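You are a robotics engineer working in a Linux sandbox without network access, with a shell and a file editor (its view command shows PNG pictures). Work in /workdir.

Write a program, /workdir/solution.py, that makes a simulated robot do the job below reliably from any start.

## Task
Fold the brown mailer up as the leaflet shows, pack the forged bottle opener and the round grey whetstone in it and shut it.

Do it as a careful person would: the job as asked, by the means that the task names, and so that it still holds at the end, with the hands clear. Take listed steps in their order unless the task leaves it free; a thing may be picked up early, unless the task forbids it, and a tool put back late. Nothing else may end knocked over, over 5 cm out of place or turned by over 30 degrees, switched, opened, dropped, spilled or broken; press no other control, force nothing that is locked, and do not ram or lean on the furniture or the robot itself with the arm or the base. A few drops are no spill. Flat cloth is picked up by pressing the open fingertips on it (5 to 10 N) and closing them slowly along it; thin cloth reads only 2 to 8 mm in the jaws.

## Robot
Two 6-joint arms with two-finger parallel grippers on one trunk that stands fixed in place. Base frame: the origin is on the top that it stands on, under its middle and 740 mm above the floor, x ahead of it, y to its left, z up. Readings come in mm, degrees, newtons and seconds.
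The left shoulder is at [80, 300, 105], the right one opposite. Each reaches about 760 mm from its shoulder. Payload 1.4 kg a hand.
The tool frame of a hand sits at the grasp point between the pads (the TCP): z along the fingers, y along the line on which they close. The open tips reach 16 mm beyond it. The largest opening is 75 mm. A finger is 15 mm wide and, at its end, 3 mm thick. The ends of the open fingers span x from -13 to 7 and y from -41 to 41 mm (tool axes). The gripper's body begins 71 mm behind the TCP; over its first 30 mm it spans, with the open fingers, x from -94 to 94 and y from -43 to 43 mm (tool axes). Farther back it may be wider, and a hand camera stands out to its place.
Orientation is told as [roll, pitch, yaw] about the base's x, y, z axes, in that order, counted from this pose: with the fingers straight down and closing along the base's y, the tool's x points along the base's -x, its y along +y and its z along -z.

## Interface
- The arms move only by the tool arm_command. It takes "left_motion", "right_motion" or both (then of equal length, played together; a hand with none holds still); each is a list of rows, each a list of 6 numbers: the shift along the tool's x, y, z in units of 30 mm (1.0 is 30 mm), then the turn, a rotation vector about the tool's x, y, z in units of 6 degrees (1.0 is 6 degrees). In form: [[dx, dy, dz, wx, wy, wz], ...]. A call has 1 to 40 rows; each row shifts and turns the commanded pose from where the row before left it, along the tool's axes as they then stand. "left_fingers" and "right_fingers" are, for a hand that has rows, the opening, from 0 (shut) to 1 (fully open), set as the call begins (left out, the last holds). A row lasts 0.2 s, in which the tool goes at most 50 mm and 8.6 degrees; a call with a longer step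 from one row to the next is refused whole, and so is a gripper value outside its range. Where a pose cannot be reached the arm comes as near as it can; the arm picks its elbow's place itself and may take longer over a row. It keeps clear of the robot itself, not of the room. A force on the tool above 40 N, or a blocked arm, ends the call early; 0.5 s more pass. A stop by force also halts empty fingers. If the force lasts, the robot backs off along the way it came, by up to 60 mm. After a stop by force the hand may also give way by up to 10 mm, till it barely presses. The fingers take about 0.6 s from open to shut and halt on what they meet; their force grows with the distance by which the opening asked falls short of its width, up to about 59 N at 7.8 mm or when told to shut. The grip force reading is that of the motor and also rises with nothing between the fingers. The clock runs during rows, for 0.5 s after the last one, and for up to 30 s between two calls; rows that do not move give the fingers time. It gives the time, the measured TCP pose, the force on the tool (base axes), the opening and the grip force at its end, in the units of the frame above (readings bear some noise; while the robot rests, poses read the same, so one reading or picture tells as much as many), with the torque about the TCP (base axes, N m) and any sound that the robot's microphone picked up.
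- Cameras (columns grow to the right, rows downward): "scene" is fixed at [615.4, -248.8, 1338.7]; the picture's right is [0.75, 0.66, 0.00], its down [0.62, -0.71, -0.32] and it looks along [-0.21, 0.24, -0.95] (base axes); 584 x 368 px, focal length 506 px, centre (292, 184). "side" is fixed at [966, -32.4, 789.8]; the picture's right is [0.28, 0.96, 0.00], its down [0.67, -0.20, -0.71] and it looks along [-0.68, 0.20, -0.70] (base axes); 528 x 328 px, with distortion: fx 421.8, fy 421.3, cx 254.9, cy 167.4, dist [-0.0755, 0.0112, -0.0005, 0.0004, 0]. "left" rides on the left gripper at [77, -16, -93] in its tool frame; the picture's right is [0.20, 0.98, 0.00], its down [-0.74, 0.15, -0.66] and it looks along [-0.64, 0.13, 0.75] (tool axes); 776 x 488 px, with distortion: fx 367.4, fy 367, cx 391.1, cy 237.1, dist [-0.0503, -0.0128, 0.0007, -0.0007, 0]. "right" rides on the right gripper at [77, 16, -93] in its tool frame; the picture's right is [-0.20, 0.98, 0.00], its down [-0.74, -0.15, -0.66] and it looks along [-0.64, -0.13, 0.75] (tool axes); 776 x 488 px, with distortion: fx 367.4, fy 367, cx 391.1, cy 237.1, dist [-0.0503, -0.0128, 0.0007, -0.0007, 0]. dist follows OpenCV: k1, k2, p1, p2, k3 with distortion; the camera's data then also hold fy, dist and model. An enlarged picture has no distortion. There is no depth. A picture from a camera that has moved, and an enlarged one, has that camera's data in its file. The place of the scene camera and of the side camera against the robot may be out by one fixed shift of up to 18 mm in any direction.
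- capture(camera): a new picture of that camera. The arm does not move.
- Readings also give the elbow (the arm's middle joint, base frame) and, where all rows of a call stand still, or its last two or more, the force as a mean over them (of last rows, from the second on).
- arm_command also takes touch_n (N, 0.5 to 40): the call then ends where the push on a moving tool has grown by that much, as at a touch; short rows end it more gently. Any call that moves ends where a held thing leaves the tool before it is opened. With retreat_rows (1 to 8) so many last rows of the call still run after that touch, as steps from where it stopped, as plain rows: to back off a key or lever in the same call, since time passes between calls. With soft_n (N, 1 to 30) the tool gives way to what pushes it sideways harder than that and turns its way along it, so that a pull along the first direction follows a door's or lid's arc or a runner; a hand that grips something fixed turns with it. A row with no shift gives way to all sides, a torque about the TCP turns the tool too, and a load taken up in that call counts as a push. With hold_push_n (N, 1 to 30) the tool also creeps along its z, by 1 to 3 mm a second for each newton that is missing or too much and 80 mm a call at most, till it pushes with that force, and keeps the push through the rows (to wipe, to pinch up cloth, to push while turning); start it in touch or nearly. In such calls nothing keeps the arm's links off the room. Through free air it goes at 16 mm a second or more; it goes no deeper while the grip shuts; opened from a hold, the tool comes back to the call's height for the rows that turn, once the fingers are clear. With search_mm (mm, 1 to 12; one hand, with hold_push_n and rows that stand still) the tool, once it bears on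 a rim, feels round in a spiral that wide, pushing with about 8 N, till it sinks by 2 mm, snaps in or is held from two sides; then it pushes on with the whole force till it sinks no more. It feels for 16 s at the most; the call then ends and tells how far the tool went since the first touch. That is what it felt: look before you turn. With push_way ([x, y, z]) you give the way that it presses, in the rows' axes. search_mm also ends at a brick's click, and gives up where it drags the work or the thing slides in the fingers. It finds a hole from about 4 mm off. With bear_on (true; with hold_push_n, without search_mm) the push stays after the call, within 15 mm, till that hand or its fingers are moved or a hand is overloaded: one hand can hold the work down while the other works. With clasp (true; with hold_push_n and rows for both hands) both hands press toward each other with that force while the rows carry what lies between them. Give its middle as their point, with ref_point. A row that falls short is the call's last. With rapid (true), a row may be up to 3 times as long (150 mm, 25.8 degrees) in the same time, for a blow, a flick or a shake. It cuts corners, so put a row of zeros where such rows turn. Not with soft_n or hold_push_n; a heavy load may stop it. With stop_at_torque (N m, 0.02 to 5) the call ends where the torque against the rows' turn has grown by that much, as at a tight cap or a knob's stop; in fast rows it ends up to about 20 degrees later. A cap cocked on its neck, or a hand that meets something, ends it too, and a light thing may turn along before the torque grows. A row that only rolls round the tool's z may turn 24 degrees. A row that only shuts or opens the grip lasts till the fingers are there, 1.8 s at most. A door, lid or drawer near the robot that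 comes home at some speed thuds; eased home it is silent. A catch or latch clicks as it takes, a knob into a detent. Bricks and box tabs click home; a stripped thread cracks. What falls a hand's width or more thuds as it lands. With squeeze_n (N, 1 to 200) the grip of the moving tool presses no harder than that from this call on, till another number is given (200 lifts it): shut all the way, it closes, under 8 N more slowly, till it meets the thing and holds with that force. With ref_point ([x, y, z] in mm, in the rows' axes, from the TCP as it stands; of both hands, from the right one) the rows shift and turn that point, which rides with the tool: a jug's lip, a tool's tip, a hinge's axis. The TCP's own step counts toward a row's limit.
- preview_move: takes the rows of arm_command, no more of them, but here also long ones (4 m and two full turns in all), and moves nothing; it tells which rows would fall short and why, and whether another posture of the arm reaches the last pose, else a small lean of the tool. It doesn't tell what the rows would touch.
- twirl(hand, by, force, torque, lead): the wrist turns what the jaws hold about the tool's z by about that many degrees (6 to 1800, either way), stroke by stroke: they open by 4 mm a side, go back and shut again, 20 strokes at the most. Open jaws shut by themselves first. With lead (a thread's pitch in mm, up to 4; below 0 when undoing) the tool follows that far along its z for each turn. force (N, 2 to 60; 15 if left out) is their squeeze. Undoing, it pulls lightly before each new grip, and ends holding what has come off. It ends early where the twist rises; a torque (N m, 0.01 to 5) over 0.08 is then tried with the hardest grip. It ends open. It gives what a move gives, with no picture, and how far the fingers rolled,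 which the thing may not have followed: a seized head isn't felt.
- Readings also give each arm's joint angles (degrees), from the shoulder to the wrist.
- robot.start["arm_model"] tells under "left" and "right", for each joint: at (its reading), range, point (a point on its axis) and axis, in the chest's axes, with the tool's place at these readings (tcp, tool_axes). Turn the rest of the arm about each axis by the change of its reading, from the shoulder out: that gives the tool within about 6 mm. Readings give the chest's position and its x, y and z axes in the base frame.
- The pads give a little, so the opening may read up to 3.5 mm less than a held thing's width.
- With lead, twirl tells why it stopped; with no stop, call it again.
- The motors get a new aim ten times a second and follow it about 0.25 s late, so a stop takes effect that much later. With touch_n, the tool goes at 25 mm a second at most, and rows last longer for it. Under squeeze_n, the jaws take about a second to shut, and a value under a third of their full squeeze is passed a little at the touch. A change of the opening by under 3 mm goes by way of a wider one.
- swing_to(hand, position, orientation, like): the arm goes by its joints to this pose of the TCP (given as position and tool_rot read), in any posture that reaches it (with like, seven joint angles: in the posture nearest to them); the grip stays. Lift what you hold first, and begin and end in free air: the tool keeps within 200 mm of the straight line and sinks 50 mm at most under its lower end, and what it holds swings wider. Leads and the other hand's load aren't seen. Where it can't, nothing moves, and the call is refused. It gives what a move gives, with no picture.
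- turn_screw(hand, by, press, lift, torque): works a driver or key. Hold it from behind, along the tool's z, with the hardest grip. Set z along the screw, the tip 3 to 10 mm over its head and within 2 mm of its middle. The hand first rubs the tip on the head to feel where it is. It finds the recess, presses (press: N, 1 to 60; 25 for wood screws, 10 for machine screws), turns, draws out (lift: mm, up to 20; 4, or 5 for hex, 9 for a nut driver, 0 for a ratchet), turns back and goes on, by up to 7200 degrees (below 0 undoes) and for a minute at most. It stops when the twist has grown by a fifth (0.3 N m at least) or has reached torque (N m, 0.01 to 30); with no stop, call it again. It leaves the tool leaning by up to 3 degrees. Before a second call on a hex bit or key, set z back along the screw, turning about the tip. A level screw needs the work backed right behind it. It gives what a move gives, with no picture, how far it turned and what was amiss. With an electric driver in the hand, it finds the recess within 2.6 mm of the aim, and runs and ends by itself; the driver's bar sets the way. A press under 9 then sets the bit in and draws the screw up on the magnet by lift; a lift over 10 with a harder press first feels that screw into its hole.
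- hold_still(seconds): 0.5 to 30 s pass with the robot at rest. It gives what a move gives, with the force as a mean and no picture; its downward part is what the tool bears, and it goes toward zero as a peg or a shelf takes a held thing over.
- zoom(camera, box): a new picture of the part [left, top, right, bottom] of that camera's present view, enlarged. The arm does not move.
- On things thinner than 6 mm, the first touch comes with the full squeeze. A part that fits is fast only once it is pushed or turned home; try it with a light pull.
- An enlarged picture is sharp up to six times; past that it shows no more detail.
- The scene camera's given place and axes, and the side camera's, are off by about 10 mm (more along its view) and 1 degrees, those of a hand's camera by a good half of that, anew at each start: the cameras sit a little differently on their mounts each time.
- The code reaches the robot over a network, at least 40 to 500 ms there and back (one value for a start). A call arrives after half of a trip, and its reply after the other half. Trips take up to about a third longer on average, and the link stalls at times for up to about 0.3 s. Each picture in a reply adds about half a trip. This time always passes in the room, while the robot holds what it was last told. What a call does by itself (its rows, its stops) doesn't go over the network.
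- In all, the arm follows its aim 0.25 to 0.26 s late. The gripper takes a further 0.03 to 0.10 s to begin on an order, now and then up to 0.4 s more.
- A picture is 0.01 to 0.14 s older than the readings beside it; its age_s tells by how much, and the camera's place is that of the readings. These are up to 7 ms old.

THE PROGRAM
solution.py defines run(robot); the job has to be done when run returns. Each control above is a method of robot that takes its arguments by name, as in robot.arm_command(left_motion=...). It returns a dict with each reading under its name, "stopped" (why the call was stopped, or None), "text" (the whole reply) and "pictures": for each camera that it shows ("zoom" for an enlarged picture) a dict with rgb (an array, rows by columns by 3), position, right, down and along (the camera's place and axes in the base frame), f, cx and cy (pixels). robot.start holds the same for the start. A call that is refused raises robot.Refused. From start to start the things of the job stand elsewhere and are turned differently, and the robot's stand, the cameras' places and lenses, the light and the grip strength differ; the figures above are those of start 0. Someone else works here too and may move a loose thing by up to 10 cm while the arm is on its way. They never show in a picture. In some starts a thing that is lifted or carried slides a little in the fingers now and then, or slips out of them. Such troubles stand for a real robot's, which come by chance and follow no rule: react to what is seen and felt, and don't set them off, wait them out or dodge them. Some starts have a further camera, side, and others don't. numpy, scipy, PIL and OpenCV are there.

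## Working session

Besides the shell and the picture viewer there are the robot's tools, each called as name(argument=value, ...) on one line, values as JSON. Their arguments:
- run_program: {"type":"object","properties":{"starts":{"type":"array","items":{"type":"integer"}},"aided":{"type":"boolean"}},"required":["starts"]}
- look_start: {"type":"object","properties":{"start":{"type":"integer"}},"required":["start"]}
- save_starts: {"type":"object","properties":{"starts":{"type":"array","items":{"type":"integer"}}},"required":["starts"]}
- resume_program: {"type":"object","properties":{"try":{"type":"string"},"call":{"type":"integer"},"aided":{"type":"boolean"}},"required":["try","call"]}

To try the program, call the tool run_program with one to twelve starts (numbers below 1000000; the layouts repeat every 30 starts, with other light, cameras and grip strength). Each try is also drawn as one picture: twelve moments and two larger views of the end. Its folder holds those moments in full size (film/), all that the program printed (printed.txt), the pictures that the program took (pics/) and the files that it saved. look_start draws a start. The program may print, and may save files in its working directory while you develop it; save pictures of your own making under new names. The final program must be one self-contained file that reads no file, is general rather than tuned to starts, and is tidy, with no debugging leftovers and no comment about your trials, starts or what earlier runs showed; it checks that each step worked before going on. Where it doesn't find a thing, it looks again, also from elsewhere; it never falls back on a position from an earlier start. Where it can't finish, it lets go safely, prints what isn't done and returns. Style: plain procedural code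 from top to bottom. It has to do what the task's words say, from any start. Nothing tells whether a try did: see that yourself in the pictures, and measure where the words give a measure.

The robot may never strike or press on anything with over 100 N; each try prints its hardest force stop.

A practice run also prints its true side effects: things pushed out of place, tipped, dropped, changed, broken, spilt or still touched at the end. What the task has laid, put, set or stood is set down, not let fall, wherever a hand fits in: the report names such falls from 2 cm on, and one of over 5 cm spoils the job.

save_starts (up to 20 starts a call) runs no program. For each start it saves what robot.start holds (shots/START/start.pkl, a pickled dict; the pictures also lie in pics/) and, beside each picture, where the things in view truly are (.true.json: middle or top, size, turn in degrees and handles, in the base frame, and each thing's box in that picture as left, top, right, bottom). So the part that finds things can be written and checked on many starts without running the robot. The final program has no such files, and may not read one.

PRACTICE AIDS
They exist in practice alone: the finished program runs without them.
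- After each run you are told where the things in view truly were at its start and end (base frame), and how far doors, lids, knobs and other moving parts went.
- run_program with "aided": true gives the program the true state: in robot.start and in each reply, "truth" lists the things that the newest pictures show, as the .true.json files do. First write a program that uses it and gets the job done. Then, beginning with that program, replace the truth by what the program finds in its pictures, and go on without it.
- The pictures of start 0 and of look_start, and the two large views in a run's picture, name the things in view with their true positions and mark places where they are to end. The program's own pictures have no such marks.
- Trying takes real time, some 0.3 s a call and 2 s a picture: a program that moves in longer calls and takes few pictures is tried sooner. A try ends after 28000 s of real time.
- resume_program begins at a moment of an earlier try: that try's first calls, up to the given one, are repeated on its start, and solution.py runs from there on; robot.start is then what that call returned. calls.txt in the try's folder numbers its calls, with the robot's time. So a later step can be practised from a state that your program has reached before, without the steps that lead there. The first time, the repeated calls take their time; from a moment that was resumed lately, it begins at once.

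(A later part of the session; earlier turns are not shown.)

```bash
cd /workdir; cat dev/fold.py dev/see.py dev/model.py
```

```text
def porch(s, camera=45):
    """Where the hand on side s waits and looks, clear of the flaps."""
    return pose([190 * s, -5, 95], posed(s, 18, -8, camera))


def withdraw(s, shift, *way, end=True):
    """Takes a hand off the card by a shift, then along that way to its porch."""
    hand = HAND[s]
    place, axes = hand_pose(hand)
    ease = [pose(place, axes, push=-3 * UP), pose(place + 3 * UP, axes)] if state["extra"][hand].any() else []
    move(hand, ease + [pose(place + shift, axes), *way] + [porch(s)] * end, step=25, turn=8)


def hold(s, place, axes, force=20, way=(), up=70, loose=None, opening=0):
    """Presses the mailer on the table with a hand's shut fingers."""
    place = np.array(place, float)
    move(HAND[s], [*way, pose(place + up * UP, axes), pose(place + 22 * UP, axes)], opening, step=25, turn=8)
    doubt(3, 1.5)
    look(HAND[s], loose)
    move(HAND[s], [pose(place + 5 * UP, axes), pose(place - UP, axes)] + [pose(place - UP, axes, push=-k * force * UP) for k in (0.4, 0.7, 1)], step=8)


def behind_front(angle, out, push=0.0, away=0.0, up=0.0, opening=40):
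    """The right hand's nearer finger on the front wall: at its edge while it is low, then on its outer face."""
    axes = spin(X, 15) @ posed(1, out, 0, 0)
    depth = np.clip(58.6 * np.sin(np.radians(angle)) - 4, 4, 15) if angle < 75 else 0
    place = on_panel("front", {"front": angle}, 25, -111.1 + 14 * (angle >= 75))[0]
    point = [0, -np.sign(axes[1, 1]) * opening / 2, 16 - depth]
    return pose(place - away * Y + up * UP, axes, point, push * spin(-X, angle - 90 if angle > 90 else -(90 - angle) / 3) @ Y)


def grasp_front():
    """Draws the front wall upright and takes it between the right hand's fingers."""
    angle = fold("front")
    move("right", [behind_front(angle, 30, away=12, up=60), behind_front(angle, 30, away=12, up=14)], 40)
    doubt(2, 1)
    look("right", {"front": 5})
    angle = fold("front")
    move("right", [behind_front(angle, 30, away=9), behind_front(angle, 30, 1)], step=6); say("met", "right")
    for angles in (np.arange(angle, 50, 8), (54, 64, 74, 88)):
        move("right", [behind_front(a, 24 + a / 4, 2.5) for a in angles], step=6); say("drawn", "right")
    move("right", [behind_front(88, 46, opening=12)], 12)
    move("right", [cranked(0, -10)], step=10)
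    grip("right", 0); say("gripped", "right")
    state["folds"]["front"] = 80


def cranked(back, roll, slid=0.0, press=0.0, drive=0.0, away=0.0):
    """The right hand on the front wall, with the base swung up about the back crease; it rolls as far as it can."""
    base, axes = spin(-X, back), posed(1, 48, 0, 0)
    for less in range(25):
        turn = spin(-X, roll - less)
        place = [25, 52.5 - slid, CARD / 2] + base @ Y * -105 + turn @ (32 * UP - away * axes[:, 2])
        waypoint = pose(place, turn @ axes, push=base @ (press * Y + drive * UP))
        if solve("right", waypoint)[2] > 1.5:
            break
    return waypoint


def raise_front():
    """Folds the front wall well past upright with a fingertip, so that it stays standing."""
    angle = fold("front")
    move("right", [behind_front(angle, 30, away=12, up=40), behind_front(angle, 30, away=8)], 40)
    move("right", [behind_front(a, 30, 2) for a in np.arange(angle, 130, 10)] + [behind_front(142, 30, 4)], step=10); say("over", "right"); shot("front", (500, -100, 200))
    call("hold_still", seconds=12)
    move("right", [behind_front(a, 30) for a in (125, 100, 70)] + [behind_front(70, 30, away=6, up=40)], step=15)
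    state["folds"]["front"] = 78
    look("right", {"front": 8}); say("front", "right")


def raise_back():
    """Creases the back wall: with it flat on the table, the base is swung right over it by the front wall."""
    withdraw(-1, [-20, 20, 30], end=False)
    move("right", [cranked(0, 4, 40, 0, -1)], step=10); say("nearer", "right")
    state["belief"][:2] -= 40 * box_frame()[1][:2, 1]
    state["folds"]["front"] = 94
    doubt(4, 2)
    hold(-1, [-50, 82, CARD], posed(-1, 33, 28, 8), 16, up=30)
    move("right", [cranked(back, 4 + back / 5, 0, back / 18, 0.5 + back / 40) for back in range(8, 109, 10)], step=14); say("cranked", "right", "left"); shot("cranked", (500, -100, 200))
    withdraw(-1, [-25, 22, 15], pose([-215, 140, 80], posed(-1, 30, 15, 8)), pose([-260, 110, 130], posed(-1, 25, 0, 8)), end=False); say("left", "right")
    for back, roll in ((120, 32), (132, 39), (143, 45)):
        move("right", [cranked(back, roll, 0, 5, back / 32)], step=12); say("over", "right")
    move("right", [cranked(150, 45, 0, 5, 7)], step=12); say("over", "right")
    call("hold_still", seconds=25)
    move("right", [cranked(back, 4 + back / 4.5) for back in (126, 110, 90, 70, 50, 30, 15, 0)], step=16); say("flat", "right"); shot("flat", (500, -100, 200))
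    move("right", [cranked(0, -10, -40, 0, -1)], step=10)
    state["belief"][:2] += 40 * box_frame()[1][:2, 1]
    state["folds"].update(back=72, front=80)
    doubt(4, 2)
    hold(-1, [-60, 22, CARD], posed(-1, 30, -3, 0), way=[porch(-1)], up=90, loose={"back": 8, "lid": 4})
    grip("right", 30)
    move("right", [cranked(0, -12, away=65)]); say("free")
    state["folds"].update(front=45)
    look("right", {"front": 10, "back": 8}); say("free"); shot("free", (500, -100, 200))


def fold_ear(s, wall):
    """Sweeps an ear far round with a fingertip, so that it stays turned in."""
    hand, name, sy = HAND[s], wall + " ear" + TAG[s], 1 if wall == "back" else -1
    stance = {"front": [(42, -13, 110), (44, -13, 110), (46, -13, 110), (48, -13, 112), (48, -13, 115)],
              "back": [(60, 0, 80), (58, -10, 95), (54, -18, 112), (50, -25, 125), (45, -28, 133)]}[wall]

    def behind(angle, off=3.0, push=0.0, shift=(0, 0, 0)):
        place, panel = on_panel(name, {name: angle}, s * 129, sy * 74.5, off)
        axes = posed(s, *[np.interp(angle, (0, 35, 70, 105, 140), values) for values in zip(*stance)])
        return pose(place + np.array(shift) * [s, 1, 1], axes, push=push * panel[:, 2])

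    move(hand, [pose([195 * s, sy * 45, 70], behind(0)[1]), behind(0, 18, 0, (42, 0, 26))], 0, step=25, turn=8)
    doubt(2, 1)
    look(hand, {wall: 4, name: 4})
    move(hand, [behind(0, 16)] + [behind(a, 3, 1.2) for a in range(0, 131, 15)] + [behind(142, 3, 1.6)], step=12, rest=15); say("swept", hand); shot(name, (400 * s, -200, 300))
    move(hand, [behind(a, 4) for a in (125, 100, 75)] + [behind(60, 10), behind(60, 14, 0, (30, 0, 25))], step=14)
    state["folds"][name] = 78
    look(hand, {wall: 6, name: 8}); say("ear", hand)


def fold_ears(s):
    fold_ear(s, "front")
    fold_ear(s, "back")
    move(HAND[s], [porch(s)], step=25, turn=8)


def on_wall(s, tip=0.0, shift=0.0, press=0.0, away=0.0):
    """The hand on side s with the front wall between its fingers; the mailer tipped toward that side, or shifted."""
    axes = spin(X, 90 - fold("front")) @ posed(s, 33, 0, 0)
    place = on_panel("front", {}, 38 * s, -84.5, -CARD / 2)[0] - away * axes[:, 2]
    edge, turn = X * 99 * s, spin(s * Y, tip)
    return pose(edge + turn @ (place - edge) + shift * X, turn @ axes, push=-press * UP)


def grasp_wall(s, least):
    """Takes the front wall between the fingers of the hand on side s and holds it at least that steep."""
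    hand = HAND[s]
    move(hand, [pose([110 * s, -60, 120], posed(s, 30, -8, 10)), on_wall(s, away=58)], 36, step=25, turn=8)
    doubt(3, 1.5)
    look(hand, {"front": 8})
    move(hand, [on_wall(s)], step=10)
    grip(hand, 0)
    state["folds"]["front"] = max(fold("front"), least)
    move(hand, [on_wall(s, press=3)], step=10); say("holding", hand)


def let_go_wall(s):
    move(HAND[s], [on_wall(s)])
    state["folds"]["front"] = 83
    move(HAND[s], [on_wall(s)], rest=1)
    grip(HAND[s], 20)
    move(HAND[s], [on_wall(s, away=60)], step=15)


def follow(hand, x):
    """The mailer has gone along its length with this hand, which is at x on it."""
    state["belief"][:2] += (hand_pose(hand)[0][0] - x) * box_frame()[1][:2, 0]


def shift_mailer(s, aside):
    """The hand that holds the front wall slides the mailer along its length, to that far from the bench."""
    move(HAND[s], [on_wall(s, shift=aside + to_box([*BENCH[:2], 0])[0], press=1)], step=12)
    follow(HAND[s], on_wall(s)[0][0])
    doubt(4, 2)


def press_ears(s):
    """Presses both ears on side s down with the two fingertips, which holds the front and back walls upright."""
    hand, ears = HAND[s], {"front ear" + TAG[s]: -1, "back ear" + TAG[s]: 1}

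    def astride(walls, up=0.0, force=0.0):
        front, back = (on_panel(name, walls, 132.2 * s, 99.4 * sy, -CARD / 2)[0] for name, sy in ears.items())
        across = unit(back - front)
        axes = pointing(np.cross(across, np.cross(posed(s, 25, 0, 0)[:, 2], across)), s * np.cross(across, UP))
        return pose((front + back) / 2 + up * UP, axes, push=-force * UP), np.linalg.norm(back - front) - 3

    loose = {"front": 4, "back": 3, **dict.fromkeys(ears, 8)}
    for up in (50, 14):
        waypoint, opening = astride({}, up)
        move(hand, [waypoint], opening)
        doubt(2, 1)
        look(hand, loose)
    waypoint, opening = astride({})
    move(hand, [astride({}, 5)[0], waypoint, astride({}, 0, 5)[0]], opening, step=5); say("landed", hand)
    for t in (0.5, 1):
        waypoint, opening = astride({name: fold(name) + t * (goal - fold(name)) for name, goal in zip(loose, (93, 93, 90, 90))}, 0, 7)
        move(hand, [waypoint], opening, step=3, squeeze_n=8); say("pressed", hand)
    state["folds"].update(front=90, back=90)


def over_side(s, at, outer, curl, out, front, opening, push=0.0, off=2.0):
    """The hand on side s with its inner fingertip on the side flap, that far from the mailer's middle."""
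    tag, top = TAG[s], min(curl * 0.5, 60)
    folds = {"outer" + tag: outer, "top" + tag: top, "inner" + tag: curl - top}
    place, panel = on_panel(("outer" if at < 160 else "inner") + tag, folds, at * s, -5, off)
    axes = posed(s, out, -front, 90)
    return pose(place, axes, TIP + Y * np.sign(-s * axes[0, 1]) * opening / 2, push * panel[:, 2])


def raise_side(s, least):
    """One hand tips the mailer, so that the other gets a finger under the side flap and sweeps it up and over."""
    hand, holder = HAND[s], HAND[-s]
    grasp_wall(-s, least)
    shift_mailer(-s, -s * 30)
    start = over_side(s, 153, 33, 0, 50, 0, 24)
    move(hand, [pose([250 * s, 5, 80], posed(s, 42, 0, 90))], 24, step=25, turn=8)
    look(hand, {"back": 5}); say("shifted", hand, holder)
    before = hand_pose(holder)[0][0]
    move(holder, [on_wall(-s, tip=23)], turn=4); say("tipped", holder)
    move(hand, [pose([215 * s, -5, 45], *start[1:3]), start], step=15); shot("under", (0, -500, 200))
    move(holder, [on_wall(-s), on_wall(-s, press=16)], turn=4); say("lowered", hand, holder); shot("lowered", (0, -500, 200))
    follow(holder, before)
    rows = ((153, 48, 0, 48, 2), (153, 62, 0, 45, 5), (153, 76, 0, 42, 8))
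    move(hand, [over_side(s, *row, 24, 1.5) for row in rows], step=8); say("raised", hand); shot("raised", (0, -500, 200))
    state["folds"]["front"] = 92
    move(holder, [on_wall(-s, press=16)])
    rows = ((170, 80, 6, 38, 11), (184, 88, 22, 34, 14), (194, 92, 46, 32, 16), (194, 94, 70, 28, 21), (194, 94, 96, 26, 26))
    move(hand, [over_side(s, *row, 60, 1.2) for row in rows], 60, step=9); say("over", hand, holder)
    move(hand, [over_side(s, 194, 92, 102, 24, 27, 48, 1.5)], 48, step=8); say("caught", hand, holder)
    let_go_wall(-s)
    state["folds"].update({name + TAG[s]: angle for name, angle in (("outer", 88), ("top", 70), ("inner", 32), ("front ear", 90), ("back ear", 90))})
    shot("caught", (200, -500, 200)); mark("over" + TAG[s])


def roll_side(s):
    """Pinches the inner side wall down over the ears. Rolling the shut fingers outward lifts its tabs
    over the floor; rolling them inward drives the tabs into their slots."""
    hand, tag = HAND[s], TAG[s]

    def rolled(out, force=0.0):
        return pose(place, posed(s, out, -27, 90), push=-force * UP)

    for curl, out, opening in ((116, 19, 41), (132, 8, 35), (146, -4, 30), (152, -13, 27)):
        move(hand, [over_side(s, 192, 90, curl, out, 27, opening, off=0)], opening, step=8, rest=1, squeeze_n=30); say("pinch", hand); fine(tag)
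        follow(hand, hand_goal(hand)[0])
    place = hand_pose(hand)[0] + 3 * s * X + 2 * UP
    move(hand, [rolled(-13)], 0, rest=2); say("shut", hand); fine(tag)
    for out in (-7, -2, 3, 8):
        move(hand, [rolled(out)], turn=1); say("roll", hand); fine(tag)
        if width(hand) < 10:
            break
    place = hand_pose(hand)[0]
    for out in (-9, -13, -17):
        move(hand, [rolled(out, 8)], turn=1); say("back", hand); fine(tag)
        if "click" in state["reply"]["text"]:
            break
    move(hand, [rolled(-8)], 26, rest=1, squeeze_n=200); say("opened", hand); fine(tag)
    mark("rolled" + tag)
    follow(hand, 95.5 * s + hand_pose(hand)[0][0] - place[0])
    place = np.array([93.0 * s, -5, 62])
    move(hand, [pose(place + 14 * UP, rolled(0)[1])], step=10)
    move(hand, [pose(place + 10 * UP, rolled(0)[1])], 0, rest=2)
    move(hand, [rolled(0, force) for force in (0, 6, 11, 16)], step=4); say("home", hand); fine(tag)
    state["folds"].update({name + tag: 90 for name in ("outer", "top", "inner", "front ear", "back ear")}, front=84, back=85)


def close_sides():
    for s in (1, -1):
        raise_side(s, 77 if s == 1 else 83)
        kept = state["belief"][:3].copy()
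        if s == 1:
            press_ears(-s)
        else:
            hold(-s, [-95 * s, -18, 62], posed(-s, 43, -16, 90), 12, up=50)
        state["belief"][:3] = kept
        mark("pressed" + TAG[s])
        roll_side(s)
        withdraw(s, [15 * s, -10, 40])
        withdraw(-s, [-10 * s, 0, 40])
        doubt(5, 2)
        look(HAND[s], {"front": 6, "back": 6}); say("side"); shot("side", (0, -500, 300)); fine(TAG[s])
        mark("side" + TAG[s])


def finger_points(opening, side):
    """Corners of one finger in the tool's frame, section by section."""
    return np.array([[(x, side * (opening / 2 + y), z) for x in (x0, x1) for y in (y0, y1)] for z, x0, x1, y0, y1 in FINGER], float)


def tool_view(hand):
    """A new picture of a hand's camera, with the camera's place in the tool's frame."""
    pic = dict(call("capture", camera=hand)["pictures"][hand])
    s = SIDE[hand]
    u, _, v = np.linalg.svd([[0.2028 * s, 0.9792, 0], [-0.7390, 0.1531 * s, -0.6561], [-0.6425, 0.1331 * s, 0.7547]])
    pic["right"], pic["down"], pic["along"] = u @ v
    pic["position"] = np.array([77.3, -15.7 * s, -93.2])
    return moved(pic, *state["mount"][hand], np.zeros(3))


def find_tip(pic, opening, side):
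    """The middle of the last few pixels of a fingertip that is seen against the card."""
    tip, root = project(pic, [[3, side * (opening / 2 + 1.5), 16], [3, side * (opening / 2 + 4.5), -10]])[0]
    corner, ahead = tip.astype(int) - [60, 40], unit(tip - root)
    part = tint(cv2.GaussianBlur(pic["rgb"], (0, 0), 0.7))[corner[1]:corner[1] + 115, corner[0]:corner[0] + 120]
    warmth = cv2.GaussianBlur(part[..., 0] + part[..., 1] + part[..., 2], (0, 0), 1.0)
    level = (np.percentile(warmth, 3) + np.percentile(warmth, 60)) / 2
    blob = cv2.morphologyEx((warmth < level).astype(np.uint8), cv2.MORPH_OPEN, np.ones((5, 5), np.uint8))
    count, labels, stats, _ = cv2.connectedComponentsWithStats(blob)
    if count < 2:
        return None
    points = np.argwhere(labels == 1 + np.argmax(stats[1:, 4]))[:, ::-1]
    end = points[np.argsort(points @ ahead)[-30:]].mean(0) + corner
    size = 4
    grid = (np.stack(np.meshgrid(*[np.arange(-16 * size, 16 * size + 1) / size] * 2), -1) + end)
    bright = sample(pic["rgb"].astype(np.float32), grid) @ np.array([0.6, 0.4, 0], np.float32)
    bright = cv2.GaussianBlur(bright, (0, 0), 2.0)
    near = np.linalg.norm(grid - end + 7 * ahead, axis=-1) < 3
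    dark, light = np.median(bright[near]), np.median(bright[(grid - end) @ ahead > 7])
    if light < 1.25 * dark:
        return None
    blob = cv2.morphologyEx((bright < (dark + light) / 2).astype(np.uint8), cv2.MORPH_OPEN, np.ones((13, 13), np.uint8))
    labels = cv2.connectedComponents(blob)[1]
    points = grid[labels == np.median(labels[near])]
    return points[np.argsort(points @ ahead)[-70 * size * size:]].mean(0)


def find_mount(hand):
    """Finds how a hand's camera sits, from its open fingertips over the card."""
    state["mount"][hand] = np.eye(3), np.zeros(3)
    pic, opening = tool_view(hand), 75.0
    tips = [find_tip(pic, opening, side) for side in (-1, 1)]
    if tips[0] is None or tips[1] is None:
        return False
    marks = np.array([[TIP_MARK[0], side * (opening / 2 + TIP_MARK[1]), TIP_MARK[2]] for side in (-1, 1)])
    spread, x = np.array([0.4, 0.4, 0.4, 6, 6, 6]), np.zeros(6)

    def mount(x):
        turn = Rotation.from_rotvec(np.radians(x[:3])).as_matrix()
        return turn, x[3:] + pic["position"] - turn @ pic["position"]

    def miss(x):
        return np.r_[(project(moved(pic, *mount(x), np.zeros(3)), marks)[0] - tips).ravel() / 0.5, x / spread]

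    fit = least_squares(miss, x)
    state["mount"][hand] = mount(fit.x)
    return np.sum(fit.fun ** 2) < 60


TIP_MARK = (3.3, 1.8, 15.8)


def finger_mask(pic, opening):
    """Where the hand's own fingers are in its picture."""
    mask = np.zeros(pic["rgb"].shape[:2], np.uint8)
    for side in (-1, 1):
        sections = project(pic, finger_points(opening, side))[0]
        for a, b in zip(sections[:-1], sections[1:]):
            cv2.fillConvexPoly(mask, cv2.convexHull(np.clip(np.r_[a, b], -3000, 3000).astype(np.int32)), 1)
    mask[int(0.8 * len(mask)):] = 1
    return cv2.dilate(mask, np.ones((17, 17), np.uint8))


def doubt(place=0.0, yaw=0.0):
    """Allows that the box has moved by about that much."""
    state["spread"][:3, :3] += np.diag([place, place, yaw]) ** 2


def look(hand, loose=None, reaches=(24, 12, 6, 4, 3), share=0.35):
    """Fits the mailer in a hand's picture; corrects the box's place, the arm's offsets and the loose folds."""
    pic = tool_view(hand)
    block, q = finger_mask(pic, width(hand)), joints_now(hand)
    own = slice(3, 9) if hand == "left" else slice(9, 15)
    change = np.abs(q - state["looked"][hand]).max()
    state["spread"][own, own] += np.eye(6) * (0.1 + 0.01 * min(change, 60)) ** 2
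    state["looked"][hand] = q
    tip, axes = hand_pose(hand)
    slope, frame = np.zeros((6, 15)), box_frame()[1]
    arm = jacobian(hand, q + offsets(hand), TIP)
    slope[:3, own], slope[3:, own] = frame.T @ arm[3:], frame.T @ arm[:3]
    slope[3:, :2], slope[2, 2], slope[3:, 2] = -frame.T[:, :2], -1, -np.radians(np.cross(UP, tip))
    expected = slope @ state["spread"] @ slope.T
    sd = np.sqrt(np.diag(expected))
    fit = fit_view(moved(pic, axes, tip - axes @ TIP, np.zeros(3)), state["folds"], loose or {},
                   2 * sd[:3] + 0.5, 2 * sd[3:] + 1.5, tip, reaches, block)
    if fit is None or fit["good"] < 40 or fit["share"] < share:
        return None
    gain = state["spread"] @ slope.T @ np.linalg.inv(expected + fit["cover"][:6, :6] + np.diag([0.1] * 3 + [0.2] * 3) ** 2)
    state["belief"] += gain @ fit["change"][:6]
    state["spread"] = (np.eye(15) - gain @ slope) @ state["spread"]
    state["folds"] = fit["folds"]
    return fit


def begin(robot):
    state.update(robot=robot, reply=robot.start, belief=np.zeros(15), folds={}, calibrated=set(),
                 spread=np.diag([15.0, 15, 2] + [0.7, 1, 1, 2.5, 2.5, 2.5] * 2) ** 2)
    state["scene error"] = np.zeros(3)
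    for key in ("goal", "aim", "extra", "lead", "slack", "bias", "mount", "looked"):
        state[key] = {}
    for hand in SIDE:
        q = joints_now(hand)
        state["goal"][hand], state["looked"][hand], state["aim"][hand] = q, q, forward(hand, q)
        for key in ("extra", "lead", "bias"):
            state[key][hand] = np.zeros(6)
        state["slack"][hand] = np.array([0.33, 0.75, 0.5, 0.33, 0.5, 0.5])
        state["mount"][hand] = np.eye(3), np.zeros(3)
import numpy as np
import cv2
from scipy.optimize import least_squares
from scipy.spatial.transform import Rotation


def spin(axis, degrees):
    """Rotation matrix about an axis."""
    axis = np.asarray(axis, float)
    return Rotation.from_rotvec(axis / np.linalg.norm(axis) * np.radians(degrees)).as_matrix()


def unit(v):
    v = np.asarray(v, float)
    return v / np.linalg.norm(v)


def mirrored(half):
    """A whole outline from its half on the +x side."""
    return half + [(-x, y) for x, y in reversed(half)]


# The mailer's cut, lying flat: x along the box, y toward the lid. A panel has a
# parent, a point on its crease, the way it lies from that crease, and an outline.
CARD = 3.0
PANELS = {
    "base": (None, (0, 0), (0, 1), mirrored([(98.3, -52.5), (98.3, 52.5)])),
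    "front": ("base", (0, -52.5), (0, -1), mirrored([(95.2, -111.1), (95.2, -52.5)])),
    "back": ("base", (0, 52.5), (0, 1), mirrored([(95.2, 52.5), (95.2, 111.4)])),
    "lid": ("back", (0, 111.4), (0, 1), mirrored([(87.6, 111.4), (87.6, 213.3)])),
    "tuck": ("lid", (0, 213.3), (0, 1), mirrored(
        [(82.4, 213.3), (82.4, 245), (80.4, 254), (74.5, 261.5), (61.5, 265.5)])),
}
EAR = [(95.2, 55.5), (139.7, 55.8), (142.9, 58.9), (142.9, 93.2), (118.2, 107.5), (95.2, 109)]
for tag, sx in (("+", 1), ("-", -1)):
    for name, parent, crease, outline in (
            ("front ear", "front", 95.2, [(x, -y) for x, y in reversed(EAR)]),
            ("back ear", "back", 95.2, EAR),
            ("outer", "base", 98.3, [(98.3, -53.4), (157.4, -53.5), (157.4, 53.5), (98.3, 53.4)]),
            ("top", "outer" + tag, 157.4, [(157.4, -49.6), (164.1, -49.3), (164.1, 49.3), (157.4, 49.6)]),
            ("inner", "top" + tag, 164.1, [(164.1, -49.3), (220.5, -46.5), (220.5, 46.5), (164.1, 49.3)]),
            ("wing", "lid", 87.6, [(87.6, 114), (96.5, 115.3), (111.4, 124.2), (124.8, 138.6),
                                   (136.6, 157.1), (136.7, 188.3), (87.6, 206.1)])):
        PANELS[name + tag] = (parent, (sx * crease, 0), (sx, 0), [(sx * x, y) for x, y in outline][::sx])
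NAMES = list(PANELS)
SLOTS = [[(sx * 89.2, sy * 16.5), (sx * 94, sy * 16.5), (sx * 94, sy * 38.5), (sx * 89.2, sy * 38.5)][::-sx * sy]
         for sx in (1, -1) for sy in (1, -1)]
NOTCH = [(-10.8 * np.cos(a), -111.1 + 10.8 * np.sin(a)) for a in np.linspace(0.1, np.pi - 0.1, 6)]


def panel_frames(folds):
    """Each panel's turn and shift from the flat cut, for fold angles in degrees."""
    turns, shifts = np.tile(np.eye(3), (len(NAMES), 1, 1)), np.zeros((len(NAMES), 3))
    for i, name in enumerate(NAMES[1:], 1):
        parent, (px, py), (dx, dy), _ = PANELS[name]
        j, a = NAMES.index(parent), np.radians(folds.get(name, 0.0))
        k = np.array([[0, 0, -dx], [0, 0, -dy], [dx, dy, 0.0]])
        turn = np.eye(3) + np.sin(a) * k + (1 - np.cos(a)) * k @ k
        pivot = np.array([px, py, CARD / 2])
        turns[i], shifts[i] = turns[j] @ turn, shifts[j] + turns[j] @ (pivot - turn @ pivot)
    return turns, shifts


def inside(name, xy, margin=0.0):
    """Which flat points lie within a panel's outline."""
    a = np.array(PANELS[name][3], float)
    e = np.roll(a, -1, 0) - a
    n = np.stack([e[:, 1], -e[:, 0]], 1) / np.linalg.norm(e, axis=1)[:, None]
    return np.all(xy @ n.T - np.sum(a * n, 1) < margin, axis=-1)


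def edge_samples(step):
    """Points along cut edges and creases: panel, place, outward normal, panel beyond a crease or -1."""
    rows = []
    loops = [(i, PANELS[name][3] + PANELS[name][3][:1]) for i, name in enumerate(NAMES)]
    loops += [(0, slot + slot[:1]) for slot in SLOTS] + [(1, NOTCH)]
    for i, loop in loops:
        joined = [j for j, other in enumerate(NAMES) if PANELS[other][0] == NAMES[i] or PANELS[NAMES[i]][0] == other]
        for a, b in zip(np.array(loop[:-1], float), np.array(loop[1:], float)):
            length = np.linalg.norm(b - a)
            normal = np.array([b[1] - a[1], a[0] - b[0]]) / length
            count = int(round(length / step))
            for t in (np.arange(count) + 0.5) / max(count, 1):
                p = a + t * (b - a)
                beyond = [j for j in joined if inside(NAMES[j], p + 0.7 * normal)]
                if NAMES[i] != "front" or loop is NOTCH or p[1] > -110 or abs(p[0]) > 12:
                    rows.append((i, *p, *normal, beyond[0] if beyond else -1))
    rows = np.array(rows)
    return rows[:, 0].astype(int), rows[:, 1:3], rows[:, 3:5], rows[:, 5].astype(int)


def project(pic, points):
    """Pixels of points, and their depths."""
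    d = (np.asarray(points, float) - pic["position"]) @ np.stack([pic["right"], pic["down"], pic["along"]], 1)
    z = np.maximum(d[..., 2], 1e-3)
    x, y = d[..., 0] / z, d[..., 1] / z
    if "dist" in pic:
        k1, k2, p1, p2, k3 = pic["dist"]
        r2 = np.minimum(x * x + y * y, 2.2)
        k = 1 + r2 * (k1 + r2 * (k2 + r2 * k3))
        x, y = x * k + 2 * p1 * x * y + p2 * (r2 + 2 * x * x), y * k + p1 * (r2 + 2 * y * y) + 2 * p2 * x * y
    return np.stack([pic["cx"] + pic["f"] * x, pic["cy"] + pic.get("fy", pic["f"]) * y], -1), d[..., 2]


def rays(pic, pixels):
    """Directions in which pixels look."""
    k = np.array([[pic["f"], 0, pic["cx"]], [0, pic.get("fy", pic["f"]), pic["cy"]], [0, 0, 1]], float)
    xy = cv2.undistortPoints(np.asarray(pixels, float).reshape(-1, 1, 2), k, np.asarray(pic.get("dist", np.zeros(5)), float))[:, 0]
    return xy[:, :1] * pic["right"] + xy[:, 1:] * pic["down"] + pic["along"]


def moved(pic, turn, shift, about):
    """The picture with its camera turned about a point and shifted."""
    out = dict(pic)
    out["position"] = about + turn @ (pic["position"] - about) + shift
    for key in ("right", "down", "along"):
        out[key] = turn @ pic[key]
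    return out


def sample(image, uv):
    """Values of an image at pixels of any shape."""
    flat = uv.reshape(-1, uv.shape[-2], 2).astype(np.float32)
    out = cv2.remap(image, flat[..., 0], flat[..., 1], cv2.INTER_LINEAR, borderMode=cv2.BORDER_REPLICATE)
    return out.reshape(uv.shape[:-1] + image.shape[2:])


def tint(rgb):
    """Log brightness and two log colour ratios."""
    g = np.log(rgb.astype(np.float32) + 6)
    return np.stack([g.mean(-1), g[..., 0] - g[..., 1], g[..., 1] - g[..., 2]], -1)
```

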